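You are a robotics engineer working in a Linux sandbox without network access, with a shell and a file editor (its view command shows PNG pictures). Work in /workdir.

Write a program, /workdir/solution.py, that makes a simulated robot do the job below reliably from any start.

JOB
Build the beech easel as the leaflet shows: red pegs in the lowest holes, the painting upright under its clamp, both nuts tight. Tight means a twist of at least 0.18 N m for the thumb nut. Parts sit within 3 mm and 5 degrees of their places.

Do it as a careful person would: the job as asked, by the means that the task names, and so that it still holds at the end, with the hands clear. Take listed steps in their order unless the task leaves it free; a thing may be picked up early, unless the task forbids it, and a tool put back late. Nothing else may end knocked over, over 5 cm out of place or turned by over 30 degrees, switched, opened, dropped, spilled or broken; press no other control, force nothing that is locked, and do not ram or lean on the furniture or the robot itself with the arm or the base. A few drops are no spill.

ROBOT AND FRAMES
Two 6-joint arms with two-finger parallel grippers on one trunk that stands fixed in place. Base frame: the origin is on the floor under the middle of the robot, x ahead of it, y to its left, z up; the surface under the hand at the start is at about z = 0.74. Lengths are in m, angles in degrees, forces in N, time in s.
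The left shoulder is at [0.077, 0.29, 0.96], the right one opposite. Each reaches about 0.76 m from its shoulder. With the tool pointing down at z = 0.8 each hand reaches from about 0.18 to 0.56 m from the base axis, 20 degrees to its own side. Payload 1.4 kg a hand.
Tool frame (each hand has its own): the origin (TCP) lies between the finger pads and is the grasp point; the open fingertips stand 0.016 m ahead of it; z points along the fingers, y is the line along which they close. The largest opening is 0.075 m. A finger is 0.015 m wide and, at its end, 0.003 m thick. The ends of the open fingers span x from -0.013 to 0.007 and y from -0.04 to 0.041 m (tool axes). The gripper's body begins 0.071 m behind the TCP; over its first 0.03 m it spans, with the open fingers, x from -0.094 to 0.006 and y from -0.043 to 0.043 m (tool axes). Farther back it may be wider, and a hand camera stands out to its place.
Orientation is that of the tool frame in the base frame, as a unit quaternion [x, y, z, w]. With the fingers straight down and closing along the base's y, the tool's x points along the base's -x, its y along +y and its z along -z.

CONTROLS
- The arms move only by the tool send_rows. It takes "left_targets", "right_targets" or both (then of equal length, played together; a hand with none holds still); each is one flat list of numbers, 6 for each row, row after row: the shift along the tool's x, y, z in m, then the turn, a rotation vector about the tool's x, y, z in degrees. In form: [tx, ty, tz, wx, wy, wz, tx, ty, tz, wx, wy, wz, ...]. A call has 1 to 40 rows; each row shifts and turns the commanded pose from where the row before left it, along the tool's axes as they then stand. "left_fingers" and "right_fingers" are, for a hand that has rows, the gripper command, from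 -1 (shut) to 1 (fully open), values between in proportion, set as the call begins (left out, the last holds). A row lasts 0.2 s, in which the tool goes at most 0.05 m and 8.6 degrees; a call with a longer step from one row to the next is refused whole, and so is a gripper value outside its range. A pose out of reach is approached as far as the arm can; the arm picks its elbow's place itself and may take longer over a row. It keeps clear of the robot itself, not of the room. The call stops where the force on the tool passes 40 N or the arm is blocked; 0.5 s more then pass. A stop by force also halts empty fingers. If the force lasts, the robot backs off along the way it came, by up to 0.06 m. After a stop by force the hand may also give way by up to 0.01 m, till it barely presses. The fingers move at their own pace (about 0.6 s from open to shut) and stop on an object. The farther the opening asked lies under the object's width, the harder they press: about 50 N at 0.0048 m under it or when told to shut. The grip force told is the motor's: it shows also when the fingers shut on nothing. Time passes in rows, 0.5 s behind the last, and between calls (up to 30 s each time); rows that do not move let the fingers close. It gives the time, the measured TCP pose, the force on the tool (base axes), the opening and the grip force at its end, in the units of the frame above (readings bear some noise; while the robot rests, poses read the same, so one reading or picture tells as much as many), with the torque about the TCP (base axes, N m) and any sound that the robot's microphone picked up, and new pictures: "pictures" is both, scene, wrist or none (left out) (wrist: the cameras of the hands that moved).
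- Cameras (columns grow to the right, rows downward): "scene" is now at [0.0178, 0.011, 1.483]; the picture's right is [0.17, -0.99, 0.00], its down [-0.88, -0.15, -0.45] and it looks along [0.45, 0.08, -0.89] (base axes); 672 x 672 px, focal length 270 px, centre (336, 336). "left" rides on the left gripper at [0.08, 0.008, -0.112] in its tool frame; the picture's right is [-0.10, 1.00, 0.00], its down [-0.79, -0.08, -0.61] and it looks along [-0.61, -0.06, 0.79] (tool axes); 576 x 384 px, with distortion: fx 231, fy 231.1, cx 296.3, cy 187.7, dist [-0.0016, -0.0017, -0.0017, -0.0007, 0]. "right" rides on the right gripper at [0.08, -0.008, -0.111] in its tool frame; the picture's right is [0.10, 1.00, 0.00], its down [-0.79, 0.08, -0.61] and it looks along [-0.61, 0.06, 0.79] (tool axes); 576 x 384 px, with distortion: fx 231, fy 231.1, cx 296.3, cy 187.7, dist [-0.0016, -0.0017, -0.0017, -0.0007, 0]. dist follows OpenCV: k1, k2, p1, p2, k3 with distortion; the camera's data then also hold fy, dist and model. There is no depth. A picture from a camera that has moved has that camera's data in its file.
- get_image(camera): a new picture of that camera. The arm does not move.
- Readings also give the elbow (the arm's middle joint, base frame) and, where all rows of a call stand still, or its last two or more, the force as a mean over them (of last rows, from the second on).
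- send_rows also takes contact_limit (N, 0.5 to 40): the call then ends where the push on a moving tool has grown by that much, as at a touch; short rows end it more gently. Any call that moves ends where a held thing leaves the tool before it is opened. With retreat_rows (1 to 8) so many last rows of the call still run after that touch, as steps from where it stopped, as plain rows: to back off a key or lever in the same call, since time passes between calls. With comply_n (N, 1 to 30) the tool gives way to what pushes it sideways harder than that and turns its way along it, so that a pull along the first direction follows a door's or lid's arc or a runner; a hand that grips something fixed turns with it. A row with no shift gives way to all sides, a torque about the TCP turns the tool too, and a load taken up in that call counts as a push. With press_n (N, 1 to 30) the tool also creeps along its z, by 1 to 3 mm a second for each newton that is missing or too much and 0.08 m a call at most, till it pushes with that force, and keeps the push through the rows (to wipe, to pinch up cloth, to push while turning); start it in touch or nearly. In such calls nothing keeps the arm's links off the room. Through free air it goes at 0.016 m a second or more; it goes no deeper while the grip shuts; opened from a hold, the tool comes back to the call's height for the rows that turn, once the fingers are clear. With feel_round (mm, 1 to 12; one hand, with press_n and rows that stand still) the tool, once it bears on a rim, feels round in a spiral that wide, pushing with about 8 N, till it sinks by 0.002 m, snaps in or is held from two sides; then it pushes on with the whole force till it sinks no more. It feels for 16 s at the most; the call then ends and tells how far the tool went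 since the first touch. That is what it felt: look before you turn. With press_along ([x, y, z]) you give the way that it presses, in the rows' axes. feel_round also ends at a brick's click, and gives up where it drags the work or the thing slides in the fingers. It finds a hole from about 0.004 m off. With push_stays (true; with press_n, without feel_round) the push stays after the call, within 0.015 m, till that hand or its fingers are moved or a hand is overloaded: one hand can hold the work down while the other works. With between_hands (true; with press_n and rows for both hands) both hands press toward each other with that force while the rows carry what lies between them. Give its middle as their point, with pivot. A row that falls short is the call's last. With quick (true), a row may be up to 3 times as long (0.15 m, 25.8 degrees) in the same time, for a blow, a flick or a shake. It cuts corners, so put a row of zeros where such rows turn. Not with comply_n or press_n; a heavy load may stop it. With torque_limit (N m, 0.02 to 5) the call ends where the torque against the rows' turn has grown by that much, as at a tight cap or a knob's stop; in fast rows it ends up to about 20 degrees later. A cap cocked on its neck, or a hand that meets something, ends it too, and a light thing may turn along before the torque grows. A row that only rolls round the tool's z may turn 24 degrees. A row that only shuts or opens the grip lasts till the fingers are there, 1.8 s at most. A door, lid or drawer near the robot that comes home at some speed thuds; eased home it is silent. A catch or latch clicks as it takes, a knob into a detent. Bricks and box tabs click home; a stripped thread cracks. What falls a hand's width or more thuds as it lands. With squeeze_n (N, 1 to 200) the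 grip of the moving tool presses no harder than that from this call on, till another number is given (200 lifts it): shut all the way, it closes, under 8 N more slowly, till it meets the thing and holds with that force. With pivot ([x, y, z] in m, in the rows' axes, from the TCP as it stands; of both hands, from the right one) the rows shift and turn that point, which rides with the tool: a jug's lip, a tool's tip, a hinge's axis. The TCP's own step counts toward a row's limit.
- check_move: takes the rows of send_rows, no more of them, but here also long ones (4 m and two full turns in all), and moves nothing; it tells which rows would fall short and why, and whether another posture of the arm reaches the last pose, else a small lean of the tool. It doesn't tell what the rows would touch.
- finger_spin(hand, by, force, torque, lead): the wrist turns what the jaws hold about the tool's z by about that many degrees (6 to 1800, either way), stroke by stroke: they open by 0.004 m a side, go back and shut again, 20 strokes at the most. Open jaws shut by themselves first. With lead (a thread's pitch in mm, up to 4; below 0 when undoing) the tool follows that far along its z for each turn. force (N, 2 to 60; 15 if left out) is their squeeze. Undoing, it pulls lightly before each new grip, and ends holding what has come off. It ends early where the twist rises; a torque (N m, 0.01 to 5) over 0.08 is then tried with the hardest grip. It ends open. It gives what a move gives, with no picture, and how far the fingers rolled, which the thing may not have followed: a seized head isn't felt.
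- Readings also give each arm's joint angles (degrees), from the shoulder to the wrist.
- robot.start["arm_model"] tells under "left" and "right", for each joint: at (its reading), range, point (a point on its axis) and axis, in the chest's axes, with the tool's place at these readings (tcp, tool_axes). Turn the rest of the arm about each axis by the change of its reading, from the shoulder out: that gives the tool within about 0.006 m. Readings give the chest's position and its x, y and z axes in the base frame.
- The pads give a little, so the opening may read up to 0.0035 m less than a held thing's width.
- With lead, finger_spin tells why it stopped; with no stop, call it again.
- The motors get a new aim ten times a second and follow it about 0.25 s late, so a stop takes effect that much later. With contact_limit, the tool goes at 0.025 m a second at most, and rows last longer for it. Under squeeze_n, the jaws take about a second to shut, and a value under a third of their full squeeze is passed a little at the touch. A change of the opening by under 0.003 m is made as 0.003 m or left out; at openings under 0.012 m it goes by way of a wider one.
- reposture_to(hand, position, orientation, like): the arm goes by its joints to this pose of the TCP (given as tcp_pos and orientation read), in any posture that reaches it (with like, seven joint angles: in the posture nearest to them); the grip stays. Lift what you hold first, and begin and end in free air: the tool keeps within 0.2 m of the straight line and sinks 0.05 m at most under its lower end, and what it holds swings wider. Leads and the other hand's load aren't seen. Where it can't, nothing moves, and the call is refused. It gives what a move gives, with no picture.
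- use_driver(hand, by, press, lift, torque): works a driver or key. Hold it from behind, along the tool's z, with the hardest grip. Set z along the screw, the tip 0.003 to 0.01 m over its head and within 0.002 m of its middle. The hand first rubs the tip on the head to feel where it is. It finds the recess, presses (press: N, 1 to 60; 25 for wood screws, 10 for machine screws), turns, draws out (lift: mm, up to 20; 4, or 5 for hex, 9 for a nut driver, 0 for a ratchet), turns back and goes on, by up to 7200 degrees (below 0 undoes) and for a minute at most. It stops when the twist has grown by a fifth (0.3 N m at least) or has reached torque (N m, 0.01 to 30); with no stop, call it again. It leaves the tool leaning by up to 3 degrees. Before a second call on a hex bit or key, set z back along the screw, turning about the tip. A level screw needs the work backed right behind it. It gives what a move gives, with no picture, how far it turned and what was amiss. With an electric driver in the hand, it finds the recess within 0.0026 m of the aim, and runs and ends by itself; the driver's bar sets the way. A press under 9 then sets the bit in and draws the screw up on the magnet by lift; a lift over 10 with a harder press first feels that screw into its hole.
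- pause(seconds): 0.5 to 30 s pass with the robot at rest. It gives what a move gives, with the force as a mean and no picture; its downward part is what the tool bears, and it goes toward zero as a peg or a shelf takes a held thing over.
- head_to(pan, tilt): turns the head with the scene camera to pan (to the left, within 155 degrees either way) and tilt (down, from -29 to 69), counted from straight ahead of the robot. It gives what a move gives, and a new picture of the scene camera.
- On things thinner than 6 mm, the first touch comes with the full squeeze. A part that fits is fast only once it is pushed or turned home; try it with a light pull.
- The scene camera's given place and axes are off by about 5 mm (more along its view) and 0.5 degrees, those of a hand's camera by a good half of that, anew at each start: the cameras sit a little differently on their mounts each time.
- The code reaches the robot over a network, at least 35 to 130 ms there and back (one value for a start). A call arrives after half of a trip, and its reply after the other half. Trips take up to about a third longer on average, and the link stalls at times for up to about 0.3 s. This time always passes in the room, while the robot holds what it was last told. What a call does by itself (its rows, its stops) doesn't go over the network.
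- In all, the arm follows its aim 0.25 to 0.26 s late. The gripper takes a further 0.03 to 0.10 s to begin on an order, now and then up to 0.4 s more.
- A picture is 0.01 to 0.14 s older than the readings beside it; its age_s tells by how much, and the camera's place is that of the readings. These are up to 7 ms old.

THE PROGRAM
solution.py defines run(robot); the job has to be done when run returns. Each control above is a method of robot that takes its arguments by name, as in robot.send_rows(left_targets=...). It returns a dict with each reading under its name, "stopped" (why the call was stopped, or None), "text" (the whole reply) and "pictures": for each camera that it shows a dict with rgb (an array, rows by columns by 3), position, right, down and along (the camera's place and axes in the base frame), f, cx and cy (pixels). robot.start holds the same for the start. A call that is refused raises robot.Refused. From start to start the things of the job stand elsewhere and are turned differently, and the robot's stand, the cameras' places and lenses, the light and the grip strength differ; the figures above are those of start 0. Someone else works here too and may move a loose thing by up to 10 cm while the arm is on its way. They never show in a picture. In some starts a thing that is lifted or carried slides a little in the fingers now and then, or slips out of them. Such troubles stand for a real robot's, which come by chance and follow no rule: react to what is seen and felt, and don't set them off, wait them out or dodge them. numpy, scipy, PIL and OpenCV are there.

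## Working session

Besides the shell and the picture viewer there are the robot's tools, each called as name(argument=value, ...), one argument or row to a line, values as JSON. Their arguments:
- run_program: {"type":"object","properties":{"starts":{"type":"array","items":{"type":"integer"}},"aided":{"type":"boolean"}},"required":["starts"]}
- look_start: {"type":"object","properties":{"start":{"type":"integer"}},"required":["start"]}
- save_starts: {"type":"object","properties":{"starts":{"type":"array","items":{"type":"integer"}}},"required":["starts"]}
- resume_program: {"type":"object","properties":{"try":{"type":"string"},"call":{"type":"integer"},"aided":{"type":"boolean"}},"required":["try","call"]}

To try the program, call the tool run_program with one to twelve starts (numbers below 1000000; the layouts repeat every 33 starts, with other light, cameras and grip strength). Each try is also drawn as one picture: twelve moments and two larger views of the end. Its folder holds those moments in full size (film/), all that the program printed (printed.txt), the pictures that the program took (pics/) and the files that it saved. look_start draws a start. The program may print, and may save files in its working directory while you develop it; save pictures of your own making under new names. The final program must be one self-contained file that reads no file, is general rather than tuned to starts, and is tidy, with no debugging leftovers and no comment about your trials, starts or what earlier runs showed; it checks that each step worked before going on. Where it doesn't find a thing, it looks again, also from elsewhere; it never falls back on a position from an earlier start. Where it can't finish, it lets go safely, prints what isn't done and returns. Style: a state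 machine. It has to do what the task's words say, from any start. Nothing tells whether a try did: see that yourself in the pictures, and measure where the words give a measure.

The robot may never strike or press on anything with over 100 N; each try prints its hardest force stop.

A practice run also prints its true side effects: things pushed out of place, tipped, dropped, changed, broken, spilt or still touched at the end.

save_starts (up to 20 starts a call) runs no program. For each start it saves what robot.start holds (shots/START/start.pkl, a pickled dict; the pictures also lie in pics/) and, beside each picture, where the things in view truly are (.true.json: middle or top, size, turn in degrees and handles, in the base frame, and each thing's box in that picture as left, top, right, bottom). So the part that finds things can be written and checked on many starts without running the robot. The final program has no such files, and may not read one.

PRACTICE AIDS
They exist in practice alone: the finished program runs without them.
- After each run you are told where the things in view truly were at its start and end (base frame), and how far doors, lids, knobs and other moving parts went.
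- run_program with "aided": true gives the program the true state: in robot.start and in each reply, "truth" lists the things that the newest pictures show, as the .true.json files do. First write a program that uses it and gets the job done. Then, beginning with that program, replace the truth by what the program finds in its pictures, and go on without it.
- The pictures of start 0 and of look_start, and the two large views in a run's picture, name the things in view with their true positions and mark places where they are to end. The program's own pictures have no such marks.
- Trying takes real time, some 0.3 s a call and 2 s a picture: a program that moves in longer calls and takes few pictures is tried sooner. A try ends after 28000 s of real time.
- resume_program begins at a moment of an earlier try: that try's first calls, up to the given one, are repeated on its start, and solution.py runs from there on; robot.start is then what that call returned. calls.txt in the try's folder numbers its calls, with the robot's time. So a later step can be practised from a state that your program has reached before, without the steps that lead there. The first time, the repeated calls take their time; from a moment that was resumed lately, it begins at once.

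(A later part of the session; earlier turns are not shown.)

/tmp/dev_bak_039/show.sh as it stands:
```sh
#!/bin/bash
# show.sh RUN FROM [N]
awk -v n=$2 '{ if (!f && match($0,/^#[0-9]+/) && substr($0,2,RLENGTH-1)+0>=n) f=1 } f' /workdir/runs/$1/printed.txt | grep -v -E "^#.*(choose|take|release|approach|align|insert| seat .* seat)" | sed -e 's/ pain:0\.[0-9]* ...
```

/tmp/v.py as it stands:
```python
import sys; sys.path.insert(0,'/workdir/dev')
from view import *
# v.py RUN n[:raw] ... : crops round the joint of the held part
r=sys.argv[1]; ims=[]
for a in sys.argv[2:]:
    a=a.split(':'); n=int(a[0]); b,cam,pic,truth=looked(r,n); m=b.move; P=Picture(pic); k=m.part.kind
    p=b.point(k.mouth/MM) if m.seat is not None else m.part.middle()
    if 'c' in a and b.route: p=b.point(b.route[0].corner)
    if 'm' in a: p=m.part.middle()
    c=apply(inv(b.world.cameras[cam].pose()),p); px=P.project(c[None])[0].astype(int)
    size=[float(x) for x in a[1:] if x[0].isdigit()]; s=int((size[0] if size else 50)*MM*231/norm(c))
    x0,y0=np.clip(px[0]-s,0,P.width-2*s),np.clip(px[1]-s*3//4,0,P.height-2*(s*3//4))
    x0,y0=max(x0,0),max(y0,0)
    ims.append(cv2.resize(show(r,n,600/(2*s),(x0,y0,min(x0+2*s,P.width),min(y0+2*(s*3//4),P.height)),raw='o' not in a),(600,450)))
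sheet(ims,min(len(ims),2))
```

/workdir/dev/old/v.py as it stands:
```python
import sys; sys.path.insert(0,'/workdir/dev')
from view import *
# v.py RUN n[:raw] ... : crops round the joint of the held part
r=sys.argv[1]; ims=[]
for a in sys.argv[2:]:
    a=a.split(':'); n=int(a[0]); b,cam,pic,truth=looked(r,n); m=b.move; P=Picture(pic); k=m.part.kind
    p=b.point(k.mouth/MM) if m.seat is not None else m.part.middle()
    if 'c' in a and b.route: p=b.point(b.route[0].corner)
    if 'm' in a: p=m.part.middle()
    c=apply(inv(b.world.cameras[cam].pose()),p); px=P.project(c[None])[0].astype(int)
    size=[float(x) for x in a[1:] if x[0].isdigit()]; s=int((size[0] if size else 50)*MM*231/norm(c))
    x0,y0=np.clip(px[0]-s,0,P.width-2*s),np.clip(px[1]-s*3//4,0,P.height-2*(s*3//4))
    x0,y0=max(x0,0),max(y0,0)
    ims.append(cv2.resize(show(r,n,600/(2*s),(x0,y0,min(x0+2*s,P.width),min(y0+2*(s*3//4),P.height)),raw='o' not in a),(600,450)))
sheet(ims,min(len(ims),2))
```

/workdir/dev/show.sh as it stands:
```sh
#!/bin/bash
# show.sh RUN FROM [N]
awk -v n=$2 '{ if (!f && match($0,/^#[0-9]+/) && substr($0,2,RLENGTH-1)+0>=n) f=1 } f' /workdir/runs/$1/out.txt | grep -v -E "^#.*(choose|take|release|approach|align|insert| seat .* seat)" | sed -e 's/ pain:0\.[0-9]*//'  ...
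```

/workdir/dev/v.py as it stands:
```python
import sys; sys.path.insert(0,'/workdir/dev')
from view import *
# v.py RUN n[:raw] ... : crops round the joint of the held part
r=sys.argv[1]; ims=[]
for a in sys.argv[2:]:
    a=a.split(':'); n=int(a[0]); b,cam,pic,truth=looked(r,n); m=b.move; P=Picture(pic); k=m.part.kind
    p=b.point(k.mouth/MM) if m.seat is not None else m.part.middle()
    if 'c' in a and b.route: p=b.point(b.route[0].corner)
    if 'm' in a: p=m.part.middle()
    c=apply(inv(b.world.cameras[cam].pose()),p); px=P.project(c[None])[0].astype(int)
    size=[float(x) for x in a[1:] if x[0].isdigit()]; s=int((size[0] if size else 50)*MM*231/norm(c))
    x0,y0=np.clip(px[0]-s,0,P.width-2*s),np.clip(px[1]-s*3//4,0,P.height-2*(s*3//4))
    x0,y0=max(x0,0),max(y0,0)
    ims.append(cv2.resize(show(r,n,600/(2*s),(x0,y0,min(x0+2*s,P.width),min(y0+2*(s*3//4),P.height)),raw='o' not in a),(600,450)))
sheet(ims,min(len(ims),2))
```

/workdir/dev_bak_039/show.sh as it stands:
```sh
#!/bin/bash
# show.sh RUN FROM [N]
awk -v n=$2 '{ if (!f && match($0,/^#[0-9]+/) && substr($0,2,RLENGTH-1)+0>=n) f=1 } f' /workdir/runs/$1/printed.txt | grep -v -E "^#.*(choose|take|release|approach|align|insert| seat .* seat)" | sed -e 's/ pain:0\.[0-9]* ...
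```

```bash
cd /workdir/dev; cat planner.py
```

```text
# ---------------------------------------------------------------- what to move next, and how

@dataclass
class Move:
    """One part taken by one hand and put in a seat (target in the easel's frame) or on the table.

    The closing fingers turn the part by `swing`. A part that is out of reach is raked nearer instead.
    """
    cost: float
    part: Part
    hand: str
    grasp: Grasps
    slack: tuple
    swing: np.ndarray
    target: np.ndarray
    seat: int = None
    raked: bool = False
    origin: np.ndarray = None
    watched: bool = False
    misses: int = 0
    retakes: int = 0
    turned: float = 0.0
    loaded: int = 0
    tight: bool = False
    tried: list = field(default_factory=list)
    shunned: list = field(default_factory=list)


def cheapest(moves):
    return min(filter(None, moves), key=lambda move: move.cost, default=None)


def parked(hand):
    side = SIDE[hand]
    return ik(hand, at(SHOULDER[hand] * [1, 1, 0]) @ rz(70 * side) @ shift(0.24, 0, 1.0) @ DOWN)


def lookouts(hand):
    """Joint angles from which a hand's camera sees a good piece of the table."""
    poses = [at(SHOULDER[hand] * [1, 1, 0]) @ rz(azimuth * SIDE[hand]) @ shift(radius, 0, 0.92) @ ry(pitch) @ DOWN
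             for radius, pitch in ((0.27, 8), (0.42, -5)) for azimuth in (-45, -15, 15, 40)]
    return ik(hand, np.array(poses))


def best_few(cost, count, within=3.0):
    """Some of the cheap options, the cheapest first."""
    order = np.argsort(cost)[:(cost < cost.min(initial=1e6) + within).sum()]
    return order[np.unique((np.linspace(0, 1, count) ** 2 * (len(order) - 1)).astype(int))] if len(order) else order


class Planner:
    FOOTPRINT = np.array([[[-100, 100], [-14, 14], [0, 60]], [[-85, 85], [-123, 30], [0, 60]],
                          [[-26, 26], [-169, -123], [0, 60]]]) * MM
    SLACKS = np.array([0.028, 0.016, 0.009])
    ELBOW_ROOM = 0.03
    LIFT = 0.035
    DETOUR, DEAD_END = 1.5, 30.0

    def __init__(self, world):
        self.world, self.site, self.failed = world, None, []

    def easel(self):
        return self.site if self.world.sill.seat is None else self.world.sill.pose()

    def offset(self, hand):
        return self.world.tools[hand].offset()

    def loose(self, kind=None):
        return [part for part in self.world.parts if part.loose() and kind in (None, part.kind)]

    def open_seats(self, kind):
        taken = [part.seat for part in self.world.parts if part.kind is kind]
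        return [seat for seat in range(len(kind.seats)) if seat not in taken]

    def obstacles(self, without=()):
        obstacles = Obstacles()
        obstacles.boxes += self.world.furniture.boxes
        for part in self.world.parts:
            if part.found and part not in without and not isinstance(part.parent, Tool):
                obstacles.add_part(part.kind, part.pose(), part)
        return obstacles

    def obstacles_then(self, kind, without=()):
        """The obstacles as they will be when it is the turn of a kind of part."""
        earlier = ORDER[:ORDER.index(kind)]
        obstacles = self.obstacles([part for part in self.loose() if part.kind in earlier] + list(without))
        for other in earlier:
            for seat in self.open_seats(other):
                obstacles.add_part(other, self.easel() @ other.seats[seat])
        return obstacles

    def room(self, hand, poses, width, obstacles, slacks=SLACKS):
        """The cost of the room that arm and hand have along some ways (n, k, 4, 4), and the best opening."""
        q, other = ik(hand, poses), whole_arm(OTHER[hand], parked(OTHER[hand]))
        cost = np.full((len(slacks), len(poses)), np.inf)
        for k, w in itertools.product(range(len(slacks)), np.unique(width)):
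            which = (width == w) & (cost.min(0) > 0.3 * k)
            if which.any():
                space = Space(hand, min(w + slacks[k], FULL_OPENING), obstacles, other=other)
                room = space.clearance(q[which].reshape(-1, 6), 2.0).reshape(which.sum(), -1).min(1)
                cost[k, which] = room_cost(room) + 0.3 * k
        return cost.min(0), slacks[cost.argmin(0)]

    def ways(self, T, grasps):
        """The tool's poses on the way to a part on the table, at it, and lifted."""
        grip = T @ grasps.poses
        return np.stack([grip @ shift(z=-grasps.overlap - 0.012), grip, shift(z=self.LIFT) @ grip], -3)

    def swings(self, part, grasps):
        """The turns (in its frame) that a part may make as it is gripped, with their costs: none first, then some."""
        kind, T = part.kind, part.pose()
        if kind.round:
            yield kind.spins[:, None] @ np.tile(SAME, (len(grasps.cost), 1, 1)), 0.0
            return
        others, balls = self.obstacles([part]), part_balls(kind, 0.02)
        for angles in ([0], [-10, 10], [-20, 20], [-35, 35])[:4 if kind.name == 'peg' else 3]:
            poses = about((T @ grasps.poses)[:, :3, 3], rz(np.array(angles))[:, None]) @ T
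            room = others.clearance(carried(poses.reshape(-1, 4, 4), balls)).reshape(poses.shape[:2]) if any(angles) else FAR
            yield inv(T) @ poses, np.where(room > 0.003, angles[-1] / 4, np.inf)

    def picks(self, part, hand, obstacles):
        """For each grasp of a loose part: its cost, the opening, and how the part swings."""
        T = part.pose()
        grasps = grasps_of(part.kind.name, upward_axis(T))
        for swings, cost in self.swings(part, grasps):
            ways = self.ways(T @ swings, grasps)
            cost, slack = cost + reach_cost(hand, ways, self.offset(hand)), np.zeros(ways.shape[:2])
            which = np.isfinite(cost)
            if which.any():
                room, slack[which] = self.room(hand, ways[which][:, :2], grasps.width[np.nonzero(which)[1]], obstacles)
                cost[which] += room
            for failed_hand, tool in self.failed:
                distance, angle = gap(ways[:, :, 1], tool)
                cost += 2.0 * ((failed_hand == hand) & (distance < 0.015) & (angle < 12))
            if np.isfinite(cost).any():
                break
        best = cost.argmin(0), np.arange(len(grasps.cost))
        return cost[best], slack[best], swings[best]

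    def arm_cost(self, kind, seat, hand, easel, poses):
        """How hard it is for an arm to follow the ways (n, k, 4, 4) of some fittings, and one of the routes."""
        ways, offset = easel @ poses, self.offset(hand)
        tilted = np.min([reach_cost(hand, easel @ (moves @ poses[:, 2:3]), offset) for moves in tilts_of(kind.name, seat)], 0)
        if kind.name == 'nut':
            tilted = np.minimum(tilted, 3)
        return np.maximum(reach_cost(hand, ways, offset), tilted) + span_cost(hand, ways[..., 2, :, :]) * (kind.entry > 0)

    def fits(self, kind, up, seat, hand, obstacles, count=200):
        """The fittings that an arm can do where the easel is, with their costs."""
        fittings, easel = fittings_of(kind.name, up, seat, hand), self.easel()
        cost = fittings.cost + self.arm_cost(kind, seat, hand, easel, fittings.poses)
        room, order = np.full(len(cost), np.inf), np.argsort(cost)[:np.isfinite(cost).sum()]
        for first in range(0, len(order), count):
            which = order[first:first + count]
            width = grasps_of(kind.name, up).width[fittings.grasp[which]]
            room[which] = self.room(hand, easel @ fittings.poses[which], width, obstacles, self.SLACKS[1:])[0]
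            if np.isfinite(room).any() or first > 200:
                break
        return fittings, cost + room

    # -------- where the easel is built

    def choose_site(self):
        """Finds where the easel is best built: every seat within easy reach, few loose parts in the way."""
        x, y, yaw = [a.ravel() for a in np.meshgrid(np.arange(0.25, 0.56, 0.01), np.arange(-0.42, 0.43, 0.02),
                                                    np.arange(0, 360, 10.0))]
        sites = shift(x, y, TABLE_Z) @ rz(yaw) @ shift(y=-POSTS_Y * MM)
        outline = apply(sites, np.vstack([corners(box.ravel()) for box in self.FOOTPRINT]))
        sites = sites[self.world.table_room(outline).min(1) > 0.018]
        fetch = {(kind, hand): self.fetch_cost(kind, hand) for kind in ORDER for hand in HANDS}
        cost = sum(np.minimum(*[self.rough_cost(kind, seat, hand, sites) + fetch[kind, hand] for hand in HANDS])
                   for kind in ORDER for seat in range(len(kind.seats)))
        sites, cost = sites[np.argsort(cost)[:1500]], np.sort(cost)[:1500]
        area = Obstacles().add(SAME, self.FOOTPRINT)
        crowding = sum(0.4 * (area.clearance(carried(inv(sites) @ part.pose(), part_balls(part.kind, 0.03))) < self.ELBOW_ROOM)
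                       for part in self.world.parts[1:])
        rated = []
        for k in np.argsort(cost + crowding):
            if all(np.dot(gap(sites[k], site), [30, 0.06]) > 1 for _, site in rated):
                self.site = sites[k]
                rated.append(((self.site_cost(fetch) + cost[k]) / 2 + crowding[k], self.site))
            if np.isfinite([total for total, _ in rated]).sum() > 5 or len(rated) > 60:
                break
        total, site = min(rated, key=lambda rating: rating[0], default=(np.inf, None))
        self.site = site if np.isfinite(total) else None
        return self.site is not None

    def fetch_cost(self, kind, hand):
        """The cost of having the other hand pass on those parts of a kind that lie too far off."""
        far = [self.picks(part, hand, self.obstacles(self.loose()))[0].min() > 3 for part in self.loose(kind)]
        return np.mean(far) * (4.0 if kind is self.world.sill.kind else 0.5)

    def rough_cost(self, kind, seat, hand, sites):
        """The cost of reaching a seat at many sites, from a table by distance and turn as seen from the shoulder."""
        fittings, shoulder = fittings_of(kind.name, upward_axis(kind.rest), seat, hand), SHOULDER[hand] * [1, 1, 0]
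        some = best_few(fittings.cost, 40, 5.0)
        grid = (at(shoulder) @ shift(np.arange(0.16, 0.67, 0.02)[:, None], 0, TABLE_Z) @ rz(np.arange(-180, 181, 10.0))
                @ shift(y=-POSTS_Y * MM))
        table = (self.arm_cost(kind, seat, hand, grid[:, :, None, None], fittings.poses[some]) + fittings.cost[some]).min(2)
        posts = apply(sites, Y * POSTS_Y * MM) - shoulder
        cells = (norm(posts[:, :2]) - 0.16) / 0.02, (heading(sites[:, :3, 0]) - heading(posts) + 180) % 360 / 10
        return map_coordinates(np.minimum(table, 20), cells, order=1, cval=20)

    def site_cost(self, fetch):
        total = 0.0
        for kind in sorted(ORDER, key=lambda kind: kind.name not in ('peg', 'ledge', 'upright')):
            obstacles = self.obstacles_then(kind, self.loose())
            for seat in range(len(kind.seats)) if np.isfinite(total) else ():
                total += min(self.fits(kind, upward_axis(kind.rest), seat, hand, obstacles, 25)[1].min(initial=np.inf)
                             + fetch[kind, hand] for hand in HANDS)
        return total

    # -------- where the free hand looks on from

    def vantage(self, hand, points, busy, blind):
        """Joint angles from which a hand's camera sees some points well, and from another side than the other does.

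        Along `blind`, if that is a direction, the other camera tells nothing.
        """
        world = self.world
        azimuth, elevation, away, roll = [a.ravel() for a in np.meshgrid(
            np.arange(0, 360, 12.0), (12, 24, 36, 50), (0.17, 0.2, 0.24, 0.29, 0.35, 0.42), (-70, -35, 0, 35, 70))]
        eyes = at(points.mean(0)) @ rz(azimuth) @ rx(90 + elevation) @ shift(z=-away) @ rz(roll) @ rx(-18)
        q = ik(hand, eyes @ inv(world.cameras[hand].local()))
        keep = joint_margin(q - self.offset(hand)) > 5
        q, eyes = q[keep], eyes[keep, :3, 3]
        things = [thing[:2] for thing in world.scenery()]

        def sharpness(eye):
            sight = points - eye
            clear = cast(things, eye, unit(sight))[0] > norm(sight) - 0.002
            on_way = eye + sight[:, None] * np.linspace(0, 1, 12)[:, None]
            clear &= Space.apart(np.pad(on_way, ((0, 0), (0, 0), (0, 1))), limbs) > 0.01
            across = np.eye(3) - 0.98 * unit(sight)[:, :, None] * unit(sight)[:, None]
            return across * (np.where(clear, 1, 0.15) / np.square(norm(sight)))[:, None, None]

        limbs = arm_balls(link_frames(OTHER[hand], world.tools[OTHER[hand]].angles()))
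        sighted = np.eye(3) - 0.95 * np.outer(blind, blind)
        first = sighted @ sharpness(world.cameras[OTHER[hand]].pose()[:3, 3]) @ sighted
        free = Space(hand, world.opening[hand], self.obstacles(), other=busy).clearance(q) > 0.022
        doubt = [np.trace(np.linalg.inv(first + sharpness(eye)), axis1=1, axis2=2).sum()
                 * (1 + (norm(eye - world.cameras[hand].pose()[:3, 3]) < 0.06)) for eye in eyes[free]]
        return q[free][np.argmin(doubt)] if doubt else None

    # -------- the next move

    def next_move(self, kind):
        """The next move toward filling a seat of this kind, or None."""
        for part in filter(self.intrudes, self.loose()):
            move = self.aside(part) or self.unblock(part)
            if move:
                return move
        parts = self.loose(kind)
        ideal, balls = min((self.ideal(part) for part in parts), key=lambda option: option[0])
        direct = cheapest(map(self.direct, parts))
        if direct and direct.cost < ideal + 2 * self.DETOUR:
            return direct
        move = cheapest([direct] + [self.aside(part) for part in parts])
        if not move or move.cost > ideal + 4 * self.DETOUR:
            cleared = self.clear(balls, parts)
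            move = cleared or (move if move and move.cost < self.DEAD_END else cheapest(map(self.unblock, parts)) or move)
        return move

    def intrudes(self, part):
        """Whether a loose part lies where the easel is to stand, or so near that it could not be taken later."""
        balls = carried(part.pose()[None], part_balls(part.kind))
        if part is self.world.sill or not self.open_seats(KINDS['upright']):
            return False
        if Obstacles().add(self.easel(), self.FOOTPRINT).clearance(balls)[0] < self.ELBOW_ROOM - 0.01:
            return True
        if Obstacles().add(self.easel(), self.FOOTPRINT + [-0.06, 0.06]).clearance(balls)[0] >= FAR:
            return False
        now, later = self.obstacles([p for p in self.loose() if p is not part]), self.obstacles_then(part.kind, [p for p in self.loose() if p is not part])
        return (all(self.picks(part, hand, later)[0].min() > 4 for hand in HANDS)
                and any(self.picks(part, hand, now)[0].min() < 2.5 for hand in HANDS))

    def ideal(self, part):
        """The least cost of fitting a part if no loose part were in the way, and the room that this takes."""
        kind, up, best = part.kind, upward_axis(part.pose()), (np.inf, None)
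        for hand, seat in itertools.product(HANDS, self.open_seats(kind)):
            fittings, cost = self.fits(kind, up, seat, hand, self.obstacles(self.loose()), 25)
            if cost.min(initial=np.inf) < best[0]:
                best = cost.min(), self.swept(hand, self.easel() @ fittings.poses[cost.argmin()])
        return best

    @staticmethod
    def swept(hand, poses):
        return carried(poses, hand_balls(hand, 0.05)).reshape(-1, 4)

    def clear(self, balls, kept):
        """A move that takes some loose part out of the room that the hand needs."""
        blockers = [] if balls is None else self.obstacles(kept).touched(balls[None], 0.008)
        return cheapest(self.aside(part, balls) for part in blockers if part in self.loose())

    def unblock(self, part):
        """A move that makes a part easier to take: a neighbour is put aside, or it is raked nearer."""
        T, fixed = part.pose(), self.obstacles([other for other in self.loose() if other is not part])
        grasps, moves = grasps_of(part.kind.name, upward_axis(T)), []
        for hand in HANDS:
            cost, _, swings = self.picks(part, hand, fixed)
            blocked = (self.picks(part, hand, self.obstacles())[0] + grasps.cost).min() > (cost + grasps.cost).min() + 1.5
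            for k in best_few(cost + grasps.cost, 3) if blocked and not any(moves) else ():
                moves.append(self.clear(self.swept(hand, self.ways(T @ swings[k], grasps[k])), [part]))
        return cheapest(moves) or self.rake(part)

    def direct(self, part):
        """The cheapest move of a part straight into a seat, or None."""
        kind, up, moves = part.kind, upward_axis(part.pose()), []
        for hand in HANDS:
            pick, slack, swings = self.picks(part, hand, self.obstacles())
            for seat in self.open_seats(kind) if np.isfinite(pick).any() else ():
                fittings, cost = self.fits(kind, up, seat, hand, self.obstacles([part]))
                total = cost + pick[fittings.grasp]
                if np.isfinite(total).any():
                    k = total.argmin()
                    g = fittings.grasp[k]
                    moves.append(Move(total[k], part, hand, grasps_of(kind.name, up)[g], (slack[g], fittings.slack[k]), swings[g],
                                      kind.seats[seat] @ kind.spins[fittings.spin[k]], seat))
        return cheapest(moves)

    def free_places(self, part, up, avoid=None):
        """Poses on the table where a part could be laid with an axis up, and how crowded each is."""
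        kind = part.kind
        x, y, yaw = [a.ravel() for a in np.meshgrid(np.arange(0.22, 0.58, 0.025), np.arange(-0.58, 0.59, 0.025),
                                                    np.arange(0, 360, 90.0 if kind.round and up[2] else 20.0))]
        places = shift(x, y) @ rz(yaw) @ resting(kind, up)
        places = places[self.world.table_room(apply(places, corners(np.c_[kind.shape.lo, kind.shape.hi].ravel()))).min(1) > 0.015]
        balls = carried(places, part_balls(kind, 0.025))
        room = self.obstacles([part]).clearance(balls)
        if part is not self.world.sill:
            room = np.minimum(room, Obstacles().add(self.easel(), self.FOOTPRINT).clearance(balls) - self.ELBOW_ROOM + 0.012)
        keep = room > 0.016
        if avoid is not None:
            low = avoid[avoid[:, 2] < TABLE_Z + kind.shape.hi[2] + 0.04]
            low = np.vstack([low[::len(low) // 150 + 1], avoid[:1]])
            keep[keep] = Obstacles().add_part(kind, SAME).clearance(carried(inv(places[keep]), low)) > 0.02
        return places[keep], np.square(np.maximum(0.038 - room[keep], 0) / 0.016)

    def put_down(self, move):
        """A free place on the table for a held part, away from those that did not work, or None."""
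        part, hand = move.part, move.hand
        places, crowding = self.free_places(part, upward_axis(move.origin))
        ways = self.ways(places, move.grasp)
        cost = reach_cost(hand, ways, self.offset(hand)) + crowding + 5 * norm(places[:, :3, 3] - move.origin[:3, 3])
        cost += sum(5.0 * (norm(places[:, :3, 3] - T[:3, 3]) < 0.06) for T in move.shunned)
        some = np.argsort(cost)[:min(150, np.isfinite(cost).sum())]
        if len(some):
            cost = cost[some] + self.room(hand, ways[some], np.full(len(some), move.grasp.width), self.obstacles(), self.SLACKS[1:2])[0]
            return places[some[cost.argmin()]] if np.isfinite(cost).any() else None

    def onward(self, part, places, obstacles):
        """For places on the table and each hand: some ways to take the part from there to a seat, costed by reach."""
        kind, up = part.kind, upward_axis(part.pose())
        grasps, options = grasps_of(kind.name, up), []
        spins = kind.spins[::3] if kind.round else SAME[None]
        for hand in HANDS:
            by_grasp = np.full(len(grasps.cost), np.inf)
            for seat in self.open_seats(kind):
                fittings, cost = self.fits(kind, up, seat, hand, obstacles, 80)
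                np.minimum.at(by_grasp, fittings.grasp, cost)
            some = best_few(by_grasp, 12)
            if len(some):
                ways = self.ways((places[:, None] @ spins)[:, :, None], grasps[some]).reshape(len(places), -1, 3, 4, 4)
                cost = reach_cost(hand, ways, self.offset(hand)) + np.tile(by_grasp[some], len(spins))
                options.append((hand, ways, np.tile(grasps.width[some], len(spins)), cost))
        return options

    def aside(self, part, avoid=None):
        """A move to a free place on the table, costed together with the best move from there into a seat."""
        kind, T = part.kind, part.pose()
        if part.moves >= 5:
            return None
        grasps, (places, crowding) = grasps_of(kind.name, upward_axis(T)), self.free_places(part, upward_axis(T), avoid)
        others, later, lay = self.obstacles([part]), self.obstacles_then(kind, [part]), []
        for hand in HANDS:
            pick, slack, swings = self.picks(part, hand, self.obstacles())
            some = best_few(pick + grasps.cost, 14)
            if len(some) and len(places):
                cost = reach_cost(hand, self.ways(places[:, None], grasps[some]), self.offset(hand)) + pick[some] + grasps.cost[some]
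                lay.append((hand, grasps[some], slack[some], swings[some], 0.3 * cost))
        there = np.min([cost.min(1) for *_, cost in lay] + [np.full(len(places), np.inf)], 0)
        keep = np.nonzero(np.isfinite(there))[0]
        if not len(keep):
            return None
        places, there = places[keep], there[keep]
        toll = self.DETOUR * (1 + part.moves) + crowding[keep] + norm(places[:, :3, 3] - T[:3, 3])
        onward = self.onward(part, places, later)
        halfway = self.DEAD_END + 30 * norm(places[:, :2, 3] - [0.38, self.easel()[1, 3] / 2])
        hope = toll + there + np.min([cost.min(1) for *_, cost in onward] + [halfway], 0)
        best = None
        for n, i in enumerate(np.argsort(hope)[:300]):
            if best and (best.cost < hope[i] + 0.5 or n > 40 and best.cost < self.DEAD_END):
                break
            then = halfway[i]
            for hand, ways, width, cost in onward:
                which = np.isfinite(cost[i])
                if which.any():
                    then = min(then, (cost[i, which] + self.room(hand, ways[i, which], width[which], later)[0]).min())
            for hand, chosen, slack, swings, cost in lay:
                which = np.nonzero(np.isfinite(cost[keep[i]]))[0]
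                if len(which) and toll[i] + there[i] + then < (best.cost if best else np.inf):
                    room, release = self.room(hand, self.ways(places[i], chosen[which]), chosen.width[which], others, self.SLACKS[1:])
                    total = toll[i] + cost[keep[i], which] + room + then
                    k, g = total.argmin(), which[total.argmin()]
                    if np.isfinite(total[k]):
                        best = cheapest([best, Move(total[k], part, hand, chosen[g], (slack[g], release[k]), swings[g], places[i])])
        return best

    def rake(self, part):
        """A move that lays the shut fingers over a lying part and draws it nearer, or None."""
        T, shape, moves = part.pose(), part.kind.shape, []
        flat = at(part.middle() * [1, 1, 0]) @ rz(heading(T[:3, int(abs(T[2, 0]) > 0.7)]))
        others, balls = self.obstacles([part]), part_balls(part.kind, 0.02)
        pitch, roll = [a.ravel() for a in np.meshgrid((20, 30, 38, 45, 50), (0, -60, 60, -90, 90))]
        for hand, axes, pull in itertools.product(HANDS, flat @ rz(np.arange(0, 360, 90)), (0.05, 0.09)):
            away, back = flat[:2, 3] - SHOULDER[hand][:2], at(-pull * axes[:3, 0])
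            far, half, top = apply(inv(axes) @ T, corners(np.c_[shape.lo, shape.hi].ravel())).max(0)
            gain = norm(away) - norm(away + back[:2, 3])
            if gain < 0.4 * pull or top > TABLE_Z + 0.04 or part.moves >= 5:
                continue
            blocked = others.clearance(carried(line(T, back @ T, 0.01), balls)).min() < 0.003
            for reach, toll in ((far + 0.014, 0), (far + 0.006, 1), (0.0, 3))[:3 if far > 0.02 else 2]:
                tip = at(apply(axes, (reach, 0, top + 0.004))) @ rz(heading(away))
                tools = tip @ ry(-pitch) @ DOWN @ rz(roll) @ shift(z=-0.016)
                ways = np.stack([tools @ shift(z=-0.02), shift(z=-0.008) @ tools, back @ tools], 1)
                cost = 0.3 * reach_cost(hand, ways, self.offset(hand)) + pitch / 25 + toll + 5 * blocked - 40 * gain + 0.05 / half
                which = np.nonzero(np.isfinite(cost))[0]
                if len(which):
                    cost = cost[which] + self.room(hand, ways[which], np.zeros(len(which)), others, np.zeros(1))[0]
                    grasp = Grasps(inv(T) @ tools[which[cost.argmin()]], 0.0, 0.008, 0.0)
                    moves += [Move(cost.min(), part, hand, grasp, (0, 0), SAME, back @ T, raked=True)] * int(cost.min() < np.inf)
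        return cheapest(moves)
```

```bash
cd /workdir; dev/show.sh 039_start17 400 22; echo ...; dev/show.sh 039_start17 440 62
```

```text
   #406 r0 -0 -24 -2.2 / -15 0 0  at 0.7 -23.6 -3 / -16.7 0.3 0.2  F -0 -1 -0
   #408 r0 -0 -20.3 -2.2 / -15 0 0  at -1.1 -20.1 -1.5 / -16.5 0.7 0.3  F 0 0 1
   #410 r0 0 -18 2.5 / -15 0 0  at -1.1 -19.6 1.8 / -15 0.6 0.4  F 0 0 1
   #411 r0 0 -16 2 / -7.5 0 0  at 0.3 -16.7 -0.3 / -7.7 -0.4 0.1  F -0 0 -1
   #412 r0 0 -13 0.5 / 0 0 0  at -0.8 -12.3 -0.8 / 0.1 -0.1 -0.4  F 0 0 -1
  look#413 peg:0.83 err [ 0.4 -0.3  0.2] sill [ 4. -0. -0.]
  eye2#414  err [ 0.  -0.4  0. ] sill [4. 0. 0.]
   #414 r0 SEEN h=14.7  at -1.6 -14.7 -0.2 / 0.6 -0.1 -1.3  F -1 -0 -2
#414 1118s slide peg left seat 1
  look#415 peg:0.78 err [ 0.4 -0.7  0.4] sill [ 4. -1.  0.]
  eye2#416  err [ 0.1 -0.6  0.2] sill [ 4. -0.  0.]
   #416 r0 SEEN h=0.5  at -1 -0.5 -0.5 / -0.1 0.2 -0.4  F 0 -0 -2
  look#419 peg:0.79 err [ 0.3 -0.   0. ] sill [ 4. -0.  0.]
#419 1128s check peg left seat 1
  eye2#420  err [0.3 0.1 0. ] sill [ 4. -0.  0.]
  look#422 peg:0.90 err [1.3 0.8 0. ] sill [ 4. -1.  0.]
  look#423 peg:0.78 err [1.3 0.8 0. ] sill [ 4. -1.  0.]
  settle 1.3 [-0.2 -0.7  1.  -0.2  0.   0.1]
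  look#426 peg:0.85 err [ 0.8  0.6 -0.8] sill [ 4. -1.  0.]
#426 1151s lay peg right seat None
  look#427 peg:0.87 err [ 0.4  0.7 -0.6] sill [ 4. -1.  0.]
  look#431 peg:0.80 err [ 0.4  0.8 -0.1] sill [ 4. -1.  0.]
...
#441 1209s look_on peg left seat 0
  eye2#443 err [-1.   0.4 -1.3] sill [ 5. -1.  0.]
  look#445 peg:0.36 err [-0.1  0.6 -1.2] sill [ 4. -1.  0.]
  eye2#446 err [-0.1  0.6 -1.2] sill [ 4. -1.  0.]
   #450 r1 -2.2 -24 -0 / 0 0 15  at -1.8 -24.2 -0.7 / -0.5 -0.4 14.9  F 0 -0 -1
   #452 r1 -2.2 -20.3 -0 / 0 0 15  at -0.1 -20.5 0.7 / 0.1 -1.2 14.9  F 1 -0 0
   #454 r1 2.5 -18 0 / 0 0 15  at 0.8 -19 0.7 / 0.1 -1.4 14.8  F -1 0 1
   #455 r1 2 -16 0 / 0 0 7.5  at -0.7 -19 -0 / -0.5 0.8 7.6  F 0 -0 -0
   #456 r1 0.5 -13 0 / 0 0 0  at -3.1 -16.1 0.5 / -0.5 0.9 0.3  F 0 -1 -0
  look#457 upri:0.38 ledg:0.33 head:0.34 err [-0.7  1.3 -1.4] sill [3. 0. 0.]
  eye2#458 err [-0.7  1.2 -1.5] sill [ 4. -0. -0.]
   #458 r1 SEEN h=21.4  at -5.1 -21.3 -1 / -0.6 0.9 1.7  F 0 0 0
#458 1254s withdraw peg left seat 0
#459 1262s offer peg left seat 0
  look#461 upri:0.38 err [ 0.2  0.5 -1.4] sill [ 4. -0. -0.]
  eye2#462 err [ 0.4  0.7 -1.4] sill [4. 0. 0.]
   #463 r0 -0 -24 -2.2 / -15 0 0  at 0.6 -24.8 -1.6 / -14.4 -0.3 -0.1  F 1 -0 1
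   #465 r0 -0 -20.3 -2.2 / -15 0 0  at 0.2 -20.8 -2.6 / -15 -0.3 -0.2  F 0 -0 0
   #467 r0 0 -18 2.5 / -15 0 0  at 0.3 -20.1 1.6 / -13 -0.3 -0.1  F 0 -1 -0
   #468 r0 0 -16 2 / -7.5 0 0  at 0.9 -19.5 0.3 / -8.2 -0.3 0.1  F 1 -0 -1
   #469 r0 0 -13 0.5 / 0 0 0  at -0.4 -17.4 -0.2 / -0.6 -0.3 0.5  F 1 -1 -0
  look#470 ledg:0.35 head:0.34 err [ 0.9  1.7 -1.2] sill [4. 0. 0.]
  eye2#471 err [ 0.9  1.8 -1.2] sill [ 4.  0. -0.]
   #471 r0 SEEN h=20.7  at -0.9 -20.7 -1.7 / -0.6 -0.4 1.2  F -0 -2 -0
#471 1285s withdraw peg left seat 0
#472 1293s offer peg left seat 0
  look#474 upri:0.37 err [ 0.6  0.8 -2. ] sill [ 4.  0. -0.]
  eye2#475 err [ 0.6  0.8 -2. ] sill [ 4.  0. -0.]
   #477 r0 -0 -24 -2.2 / -15 0 0  at 0.5 -24.2 -1.8 / -14.9 -0 0.1  F -0 0 0
   #479 r0 -0 -20.3 -2.2 / -15 0 0  at -0.2 -21.3 -2.1 / -15.2 -0 -0  F 2 0 -0
   #481 r0 0 -18 2.5 / -15 0 0  at 0 -20.7 0.7 / -13.9 0 0  F 0 -1 -1
   #482 r0 0 -16 2 / -7.5 0 0  at -0.5 -18.7 1.7 / -8.2 0 0.1  F 1 -0 1
   #483 r0 0 -13 0.5 / 0 0 0  at -2.1 -18.1 -0.2 / -0.4 0.2 0.4  F -0 -1 -0
  look#484 upri:0.36 ledg:0.40 head:0.37 err [-0.1  0.4 -0.9] sill [ 4. -0. -0.]
  eye2#485 err [-0.1  0.4 -0.9] sill [ 4. -0. -0.]
   #485 r0 SEEN h=21.5  at -3 -21.5 -1.2 / -0.4 0.3 0.9  F 1 -2 -0
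#485 1318s withdraw peg left seat 0
#486 1325s offer peg left seat 0
  look#488 peg:0.34 ledg:0.39 err [ 0.   0.8 -1.1] sill [ 4. -0.  0.]
  eye2#489 err [ 0.   0.8 -1.1] sill [ 4. -0.  0.]
   #491 r1 -2.2 -24 -0 / 0 0 15  at -1.6 -24.7 -0.1 / -0.2 -0.4 15.1  F 1 0 -1
   #493 r1 -2.2 -20.3 -0 / 0 0 15  at -3.7 -21.3 0.5 / -0.1 -0.2 15.2  F -1 -0 -2
   #495 r1 2.5 -18 0 / 0 0 15  at 2 -20.4 -0.2 / -0 -1.5 15  F 0 -0 -1
   #496 r1 2 -16 0 / 0 0 7.5  at -0.5 -18.5 -1.2 / -0.6 0.2 7.8  F 0 0 0
   #497 r1 0.5 -13 0 / 0 0 0  at -2.3 -16.3 -0.6 / -0.4 0.4 0.2  F -1 0 -0
  look#498 upri:0.39 ledg:0.38 err [ 0.4  1.6 -1.1] sill [3. 0. 0.]
  eye2#499 err [ 0.4  1.6 -1.1] sill [3. 0. 0.]
   #499 r1 SEEN h=21.6  at -3.7 -21.5 -1.3 / -0.4 0.6 1.4  F -0 -0 0
#499 1350s withdraw peg left seat 0
#500 1358s offer peg left seat 0
  look#502 peg:0.36 err [-0.6  0.9 -1.4] sill [3. 0. 0.]
  eye2#503 err [ 0.3  0.4 -1.4] sill [3. 0. 0.]
   #505 r0 -0 -24 -2.2 / -15 0 0  at 0.5 -24.9 -1.4 / -15.6 0.2 -0.1  F 0 0 -0
   #507 r0 -0 -20.3 -2.2 / -15 0 0  at -0.9 -21.7 -2.5 / -16.2 0.1 0.2  F 0 -0 -0
   #509 r0 0 -18 2.5 / -15 0 0  at -0.7 -20.5 1.4 / -14.2 0.4 0.1  F 1 0 -0
   #510 r0 0 -16 2 / -7.5 0 0  at 0.3 -19.4 0.8 / -8.2 -0.3 0.1  F 0 -0 1
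   #511 r0 0 -13 0.5 / 0 0 0  at 0.1 -17.2 -1 / -0.9 -0.3 0.4  F 0 -1 -0
  look#512 ledg:0.37 head:0.37 err [ 0.1  0.5 -1.9] sill [ 4. -1.  0.]
  eye2#513 err [ 0.6  1.3 -1.9] sill [4. 1. 0.]
   #513 r0 SEEN h=21.0  at -1.3 -20.9 -1.9 / -0.9 -0.3 1  F -0 0 -0
#513 1382s withdraw peg left seat 0
#514 1390s offer peg left seat 0
```

```bash
cd /workdir; python3 dev/v.py 039_start17 448:40 449:40 457:40 458:40 | tail -3; dev/show.sh 039_start5 380 16;  dev/show.sh 039_start5 420 16
```

```text
#380 970s offer peg right seat 0
  look#382 peg:0.62 cup:0.30 err [ 1.2 -2.6 -0.7] sill [ 0. -0.  0.]
#382 982s look_on peg right seat 0
  eye2#383 peg:0.69 err [-0.5 -1.  -0. ] sill [-0. -0.  0.]
  look#385 peg:0.61 cup:0.29 err [-0.6 -0.9 -0. ] sill [0. 0. 0.]
  eye2#386 peg:0.72 err [-0.6 -1.  -0.1] sill [0. 0. 0.]
   #387 r0 -0 -24 -2.2 / -15 0 0  at -0.5 -24.1 -2.6 / -14 -0.4 0  F 1 1 0
   #388 r0 -0 -20.3 -2.2 / -15 0 0  at -0.6 -20.6 -2.2 / -13.1 -0.2 0.1  F -1 -0 0
   #390 r0 0 -18 2.5 / -15 0 0  at -0.6 -19 0.7 / -12.9 -1.5 0.1  F 0 1 -1
   #391 r0 0 -16 2 / -7.5 0 0  at -1 -16 -0.1 / -7.4 -0.1 -0.1  F -1 -0 -1
   #392 r0 0 -13 0.5 / 0 0 0  at 0.1 -13 0.3 / -0 -0.5 -0.1  F 0 0 0
  look#393 peg:0.62 cup:0.32 err [ 0.6 -1.1  0.2] sill [ 0. -0.  0.]
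  eye2#394 peg:0.59 err [ 0.6 -1.2  0.1] sill [0. 0. 0.]
   #394 r0 SEEN h=14.1  at 0.9 -14.1 1 / -0.4 -0.4 0.1  F 2 0 -2
#394 1014s slide peg right seat 0
  look#395 peg:0.58 cup:0.33 err [-0.2 -1.3 -0.2] sill [-0. -0.  0.]
#420 1084s offer peg left seat 1
  look#421 peg:0.69 err [ 0.7 -1.1 -0.1] sill [-0.  0.  0.]
#421 1091s look_on peg left seat 1
  eye2#422 peg:0.78 err [ 0.4 -0.9 -0.1] sill [0. 0. 0.]
  look#424 peg:0.55 err [ 0.5 -1.2 -1.1] sill [-0.  0.  0.]
  eye2#425 peg:0.80 err [ 0.9 -0.9 -0.8] sill [-0.  0.  0.]
   #427 r0 -0 -24 -2.2 / -15 0 0  at -0.4 -24.4 -3.4 / -13.4 0.7 0  F -0 1 -0
   #429 r0 -0 -20.3 -2.2 / -15 0 0  at -0.4 -21.3 -3 / -12.6 0.7 -0.2  F 1 -0 -0
   #431 r0 0 -18 2.5 / -15 0 0  at 0.6 -17.2 1.2 / -14.9 0.1 -0.1  F -0 -1 -1
   #432 r0 0 -16 2 / -7.5 0 0  at -1.9 -16.3 2.8 / -7.6 0.3 0  F 0 -0 -0
   #433 r0 0 -13 0.5 / 0 0 0  at -1.4 -13.1 2 / 0.2 0.4 0.1  F 0 -1 0
  look#434 peg:0.71 err [-0.2 -0.9  0.1] sill [-0.  1.  0.]
  eye2#435 peg:0.74 err [ 0.1 -0.7  0.4] sill [-0.  0.  0.]
   #435 r0 SEEN h=12.8  at 0 -12.8 0.3 / 0 -0.1 0.1  F -1 -0 -0
#435 1124s slide peg left seat 1
  look#436 peg:0.55 err [0.1 0.3 0.5] sill [0. 0. 0.]Traceback (most recent call last):
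  File "/workdir/dev/v.py", line 6, in <module>
    a=a.split(':'); n=int(a[0]); b,cam,pic,truth=looked(r,n); m=b.move; P=Picture(pic); k=m.part.kind
                                                 ~~~~~~^^^^^
  File "/workdir/dev/view.py", line 10, in looked
    n,cam,st,pic,truth=[l for l in RUN(r)['looks'] if l[0]==n][k]
                       ~~~~~~~~~~~~~~~~~~~~~~~~~~~~~~~~~~~~~~~^^^
IndexError: list index out of range
```

```bash
cd /workdir; python3 dev/v.py 039_start17 445:60 446:60 457:60:o 458:60:o 461:60 462:60| tail -3
```

```text
(no output)
```

View /tmp/a.png

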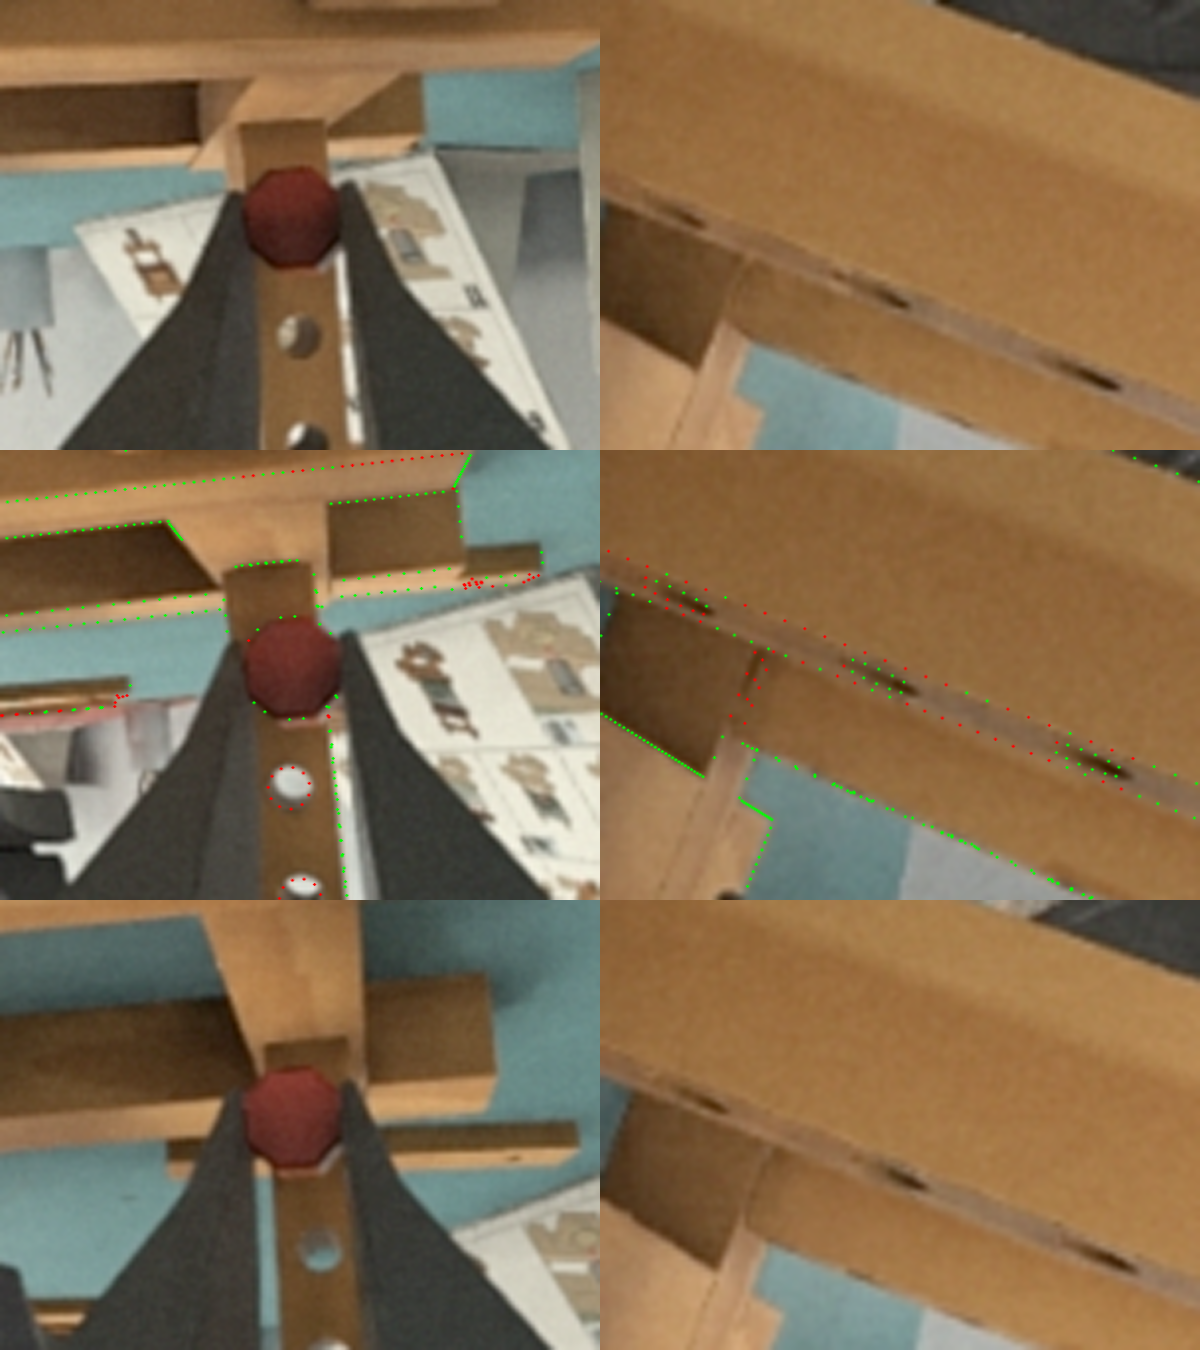

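```bash
cd /workdir; dev/show.sh 039_start5 545 62
```

```text
#545 1395s offer painting right seat 0
  look#546 err [12.3  2.6  1.7] sill [1. 1. 0.]
#546 1402s look_on painting right seat 0
  eye2#548 err [12.4  3.4  0.2] sill [0. 1. 0.]
  look#550 head:0.32 err [12.3  3.3  0.4] sill [0. 1. 0.]
  eye2#551 err [-1.9  1.5  0.8] sill [0. 1. 0.]
   #553 r0 -0 -0 9.5 / 0 0 0  at 0.1 0.2 8.8 / 0 0.3 0.4  F 1 -0 -0
  look#554 err [-1.9  2.1 -1.5] sill [0. 1. 0.]
  eye2#555 err [-3.4  1.2  0.2] sill [0. 1. 0.]
   #559 r0 -0 -0 9.5 / 0 0 0  at 0.5 0.2 8.9 / -0.2 -1 1.4  F 1 -0 -1
   #560 r0 -0 -0 0 / 0 0 0  at 0.7 -1.6 1 / 0.5 -0.4 -0.1  F -0 -1 -0
  look#561 err [-3.1  1.9  0.4] sill [1. 1. 0.]
  eye2#562 err [-2.5  1.8  1.4] sill [0. 1. 0.]
   #562 r0 SEEN h=3.3  at -1.2 -0.4 2.5 / -0.4 0.8 -2.2  F -1 0 0
#562 1440s withdraw painting right seat 0
#563 1444s offer painting right seat 0
  look#565 err [ -4.9   0.6 -11. ] sill [0. 1. 0.]
  eye2#566 err [-0.1  0.1  0.4] sill [0. 1. 0.]
   #570 r0 -0 -0 9.5 / 0 0 0  at -1.4 -0.9 10.6 / 0.5 2.6 -1.1  F -0 1 -1
  look#571 err [ 1.9  1.5 -0. ] sill [0. 1. 0.]
  eye2#572 err [-1.   1.2  1.1] sill [0. 1. 1.]
   #573 r0 -0 -0 9.5 / 0 0 0  at -0.3 -0.1 10.4 / 0.5 2.2 0.7  F -0 -1 -0
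   #574 r0 -0 -0 0 / 0 0 0  at 0.3 0.5 1.8 / 0.4 1.9 0.2  F -1 -1 3
  look#575 err [-2.5 -0.5  2.9] sill [1. 1. 1.]
  eye2#576 err [-2.7  1.7  1.6] sill [0. 1. 1.]
   #576 r0 SEEN h=5.3  at -2.2 2.3 3.7 / 0.4 1.7 0.4  F -1 -0 2
#576 1465s withdraw painting right seat 0
#577 1470s offer painting right seat 0
  look#579 err [-1.1  2.6  0.5] sill [1. 1. 1.]
  eye2#580 err [-0.3  0.8  0.5] sill [0. 1. 1.]
   #584 r0 -0 -0 9.5 / 0 0 0  at 1.2 0.9 10.9 / 0.9 0.1 -2.1  F -0 -0 -2
  look#585 err [ 8.9  0.  -2.6] sill [1. 1. 1.]
  eye2#586 err [-0.3  0.5  0.3] sill [0. 1. 1.]
   #587 r0 -0 -0 9.5 / 0 0 0  at 0.4 0.3 10 / 0.4 0.1 -1.9  F 0 0 -1
   #588 r0 -0 -0 0 / 0 0 0  at 0.6 -2 0.6 / 0.6 0.7 0.1  F -1 0 1
  look#589 err [ 9.7  1.5 -3.6] sill [1. 1. 1.]
  eye2#590 err [-0.  -0.4  0.6] sill [0. 1. 1.]
   #590 r0 SEEN h=3.9  at -0.5 -2.9 2.7 / -1 1.2 -1  F -0 -0 -0
#590 1489s withdraw painting right seat 0
#591 1495s offer painting right seat 0
  look#593 err [ 1.5  0.2 -3.9] sill [1. 1. 1.]
  eye2#594 err [-0.1  0.8  0.1] sill [1. 1. 1.]
   #597 r0 -0 -0 9.5 / 0 0 0  at 0.1 0.3 8.9 / 0.9 0.1 2  F -0 -1 -1
  look#598 err [-5.3  0.2 -9.9] sill [1. 1. 1.]
  eye2#599 upri:0.27 err [ -4.9   1.  -10.2] sill [1. 1. 1.]
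   #603 r0 -0 -0 9.5 / 0 0 0  at 0.4 0 8.2 / -0.1 -0.3 2.5  F 0 -1 -1
   #604 r0 -0 -0 0 / 0 0 0  at 1.4 -1.3 0.4 / 0.8 0.2 0.1  F 1 -1 0
  look#605 err [ -5.    1.6 -10.4] sill [1. 1. 1.]
  eye2#606 err [ -5.1   1.7 -10.3] sill [1. 1. 1.]
   #606 r0 SEEN h=0.8  at 1.1 -0.6 0.6 / 0.6 0.3 0.1  F 1 -1 0
#606 1518s slide painting right seat 0
  look#607 err [ -1.1   2.1 -12.9] sill [1. 1. 1.]
  eye2#608 err [ -5.5   4.6 -13.8] sill [1. 1. 1.]
   #608 r0 SEEN h=-2.7  at -5 8.5 -6.8 / 2.8 4.2 0.6  F -0 2 -1
  look#611 head:0.36 err [-2.7 -0.6  1. ] sill [1. 1. 1.]
#611 1529s check painting right seat 0
  eye2#612 err [-1.3  0.6  0.9] sill [1. 1. 1.]
  look#615 clam:0.87 head:0.28 cup:0.19 err [-0.5 -3.2 -0.7] sill [0. 1. 1.]
  look#616 clam:0.88 cup:0.19 err [-0.6 -3.2 -0.7] sill [0. 1. 1.]
  settle 1.4 0.7 [ 0.3  0.  -0.6 -0.1  0.   0.1]
  look#620 clam:0.90 cup:0.24 err [ 0.8 -2.7 -2. ] sill [0. 1. 1.]
#620 1561s offer clamp right seat 0
```

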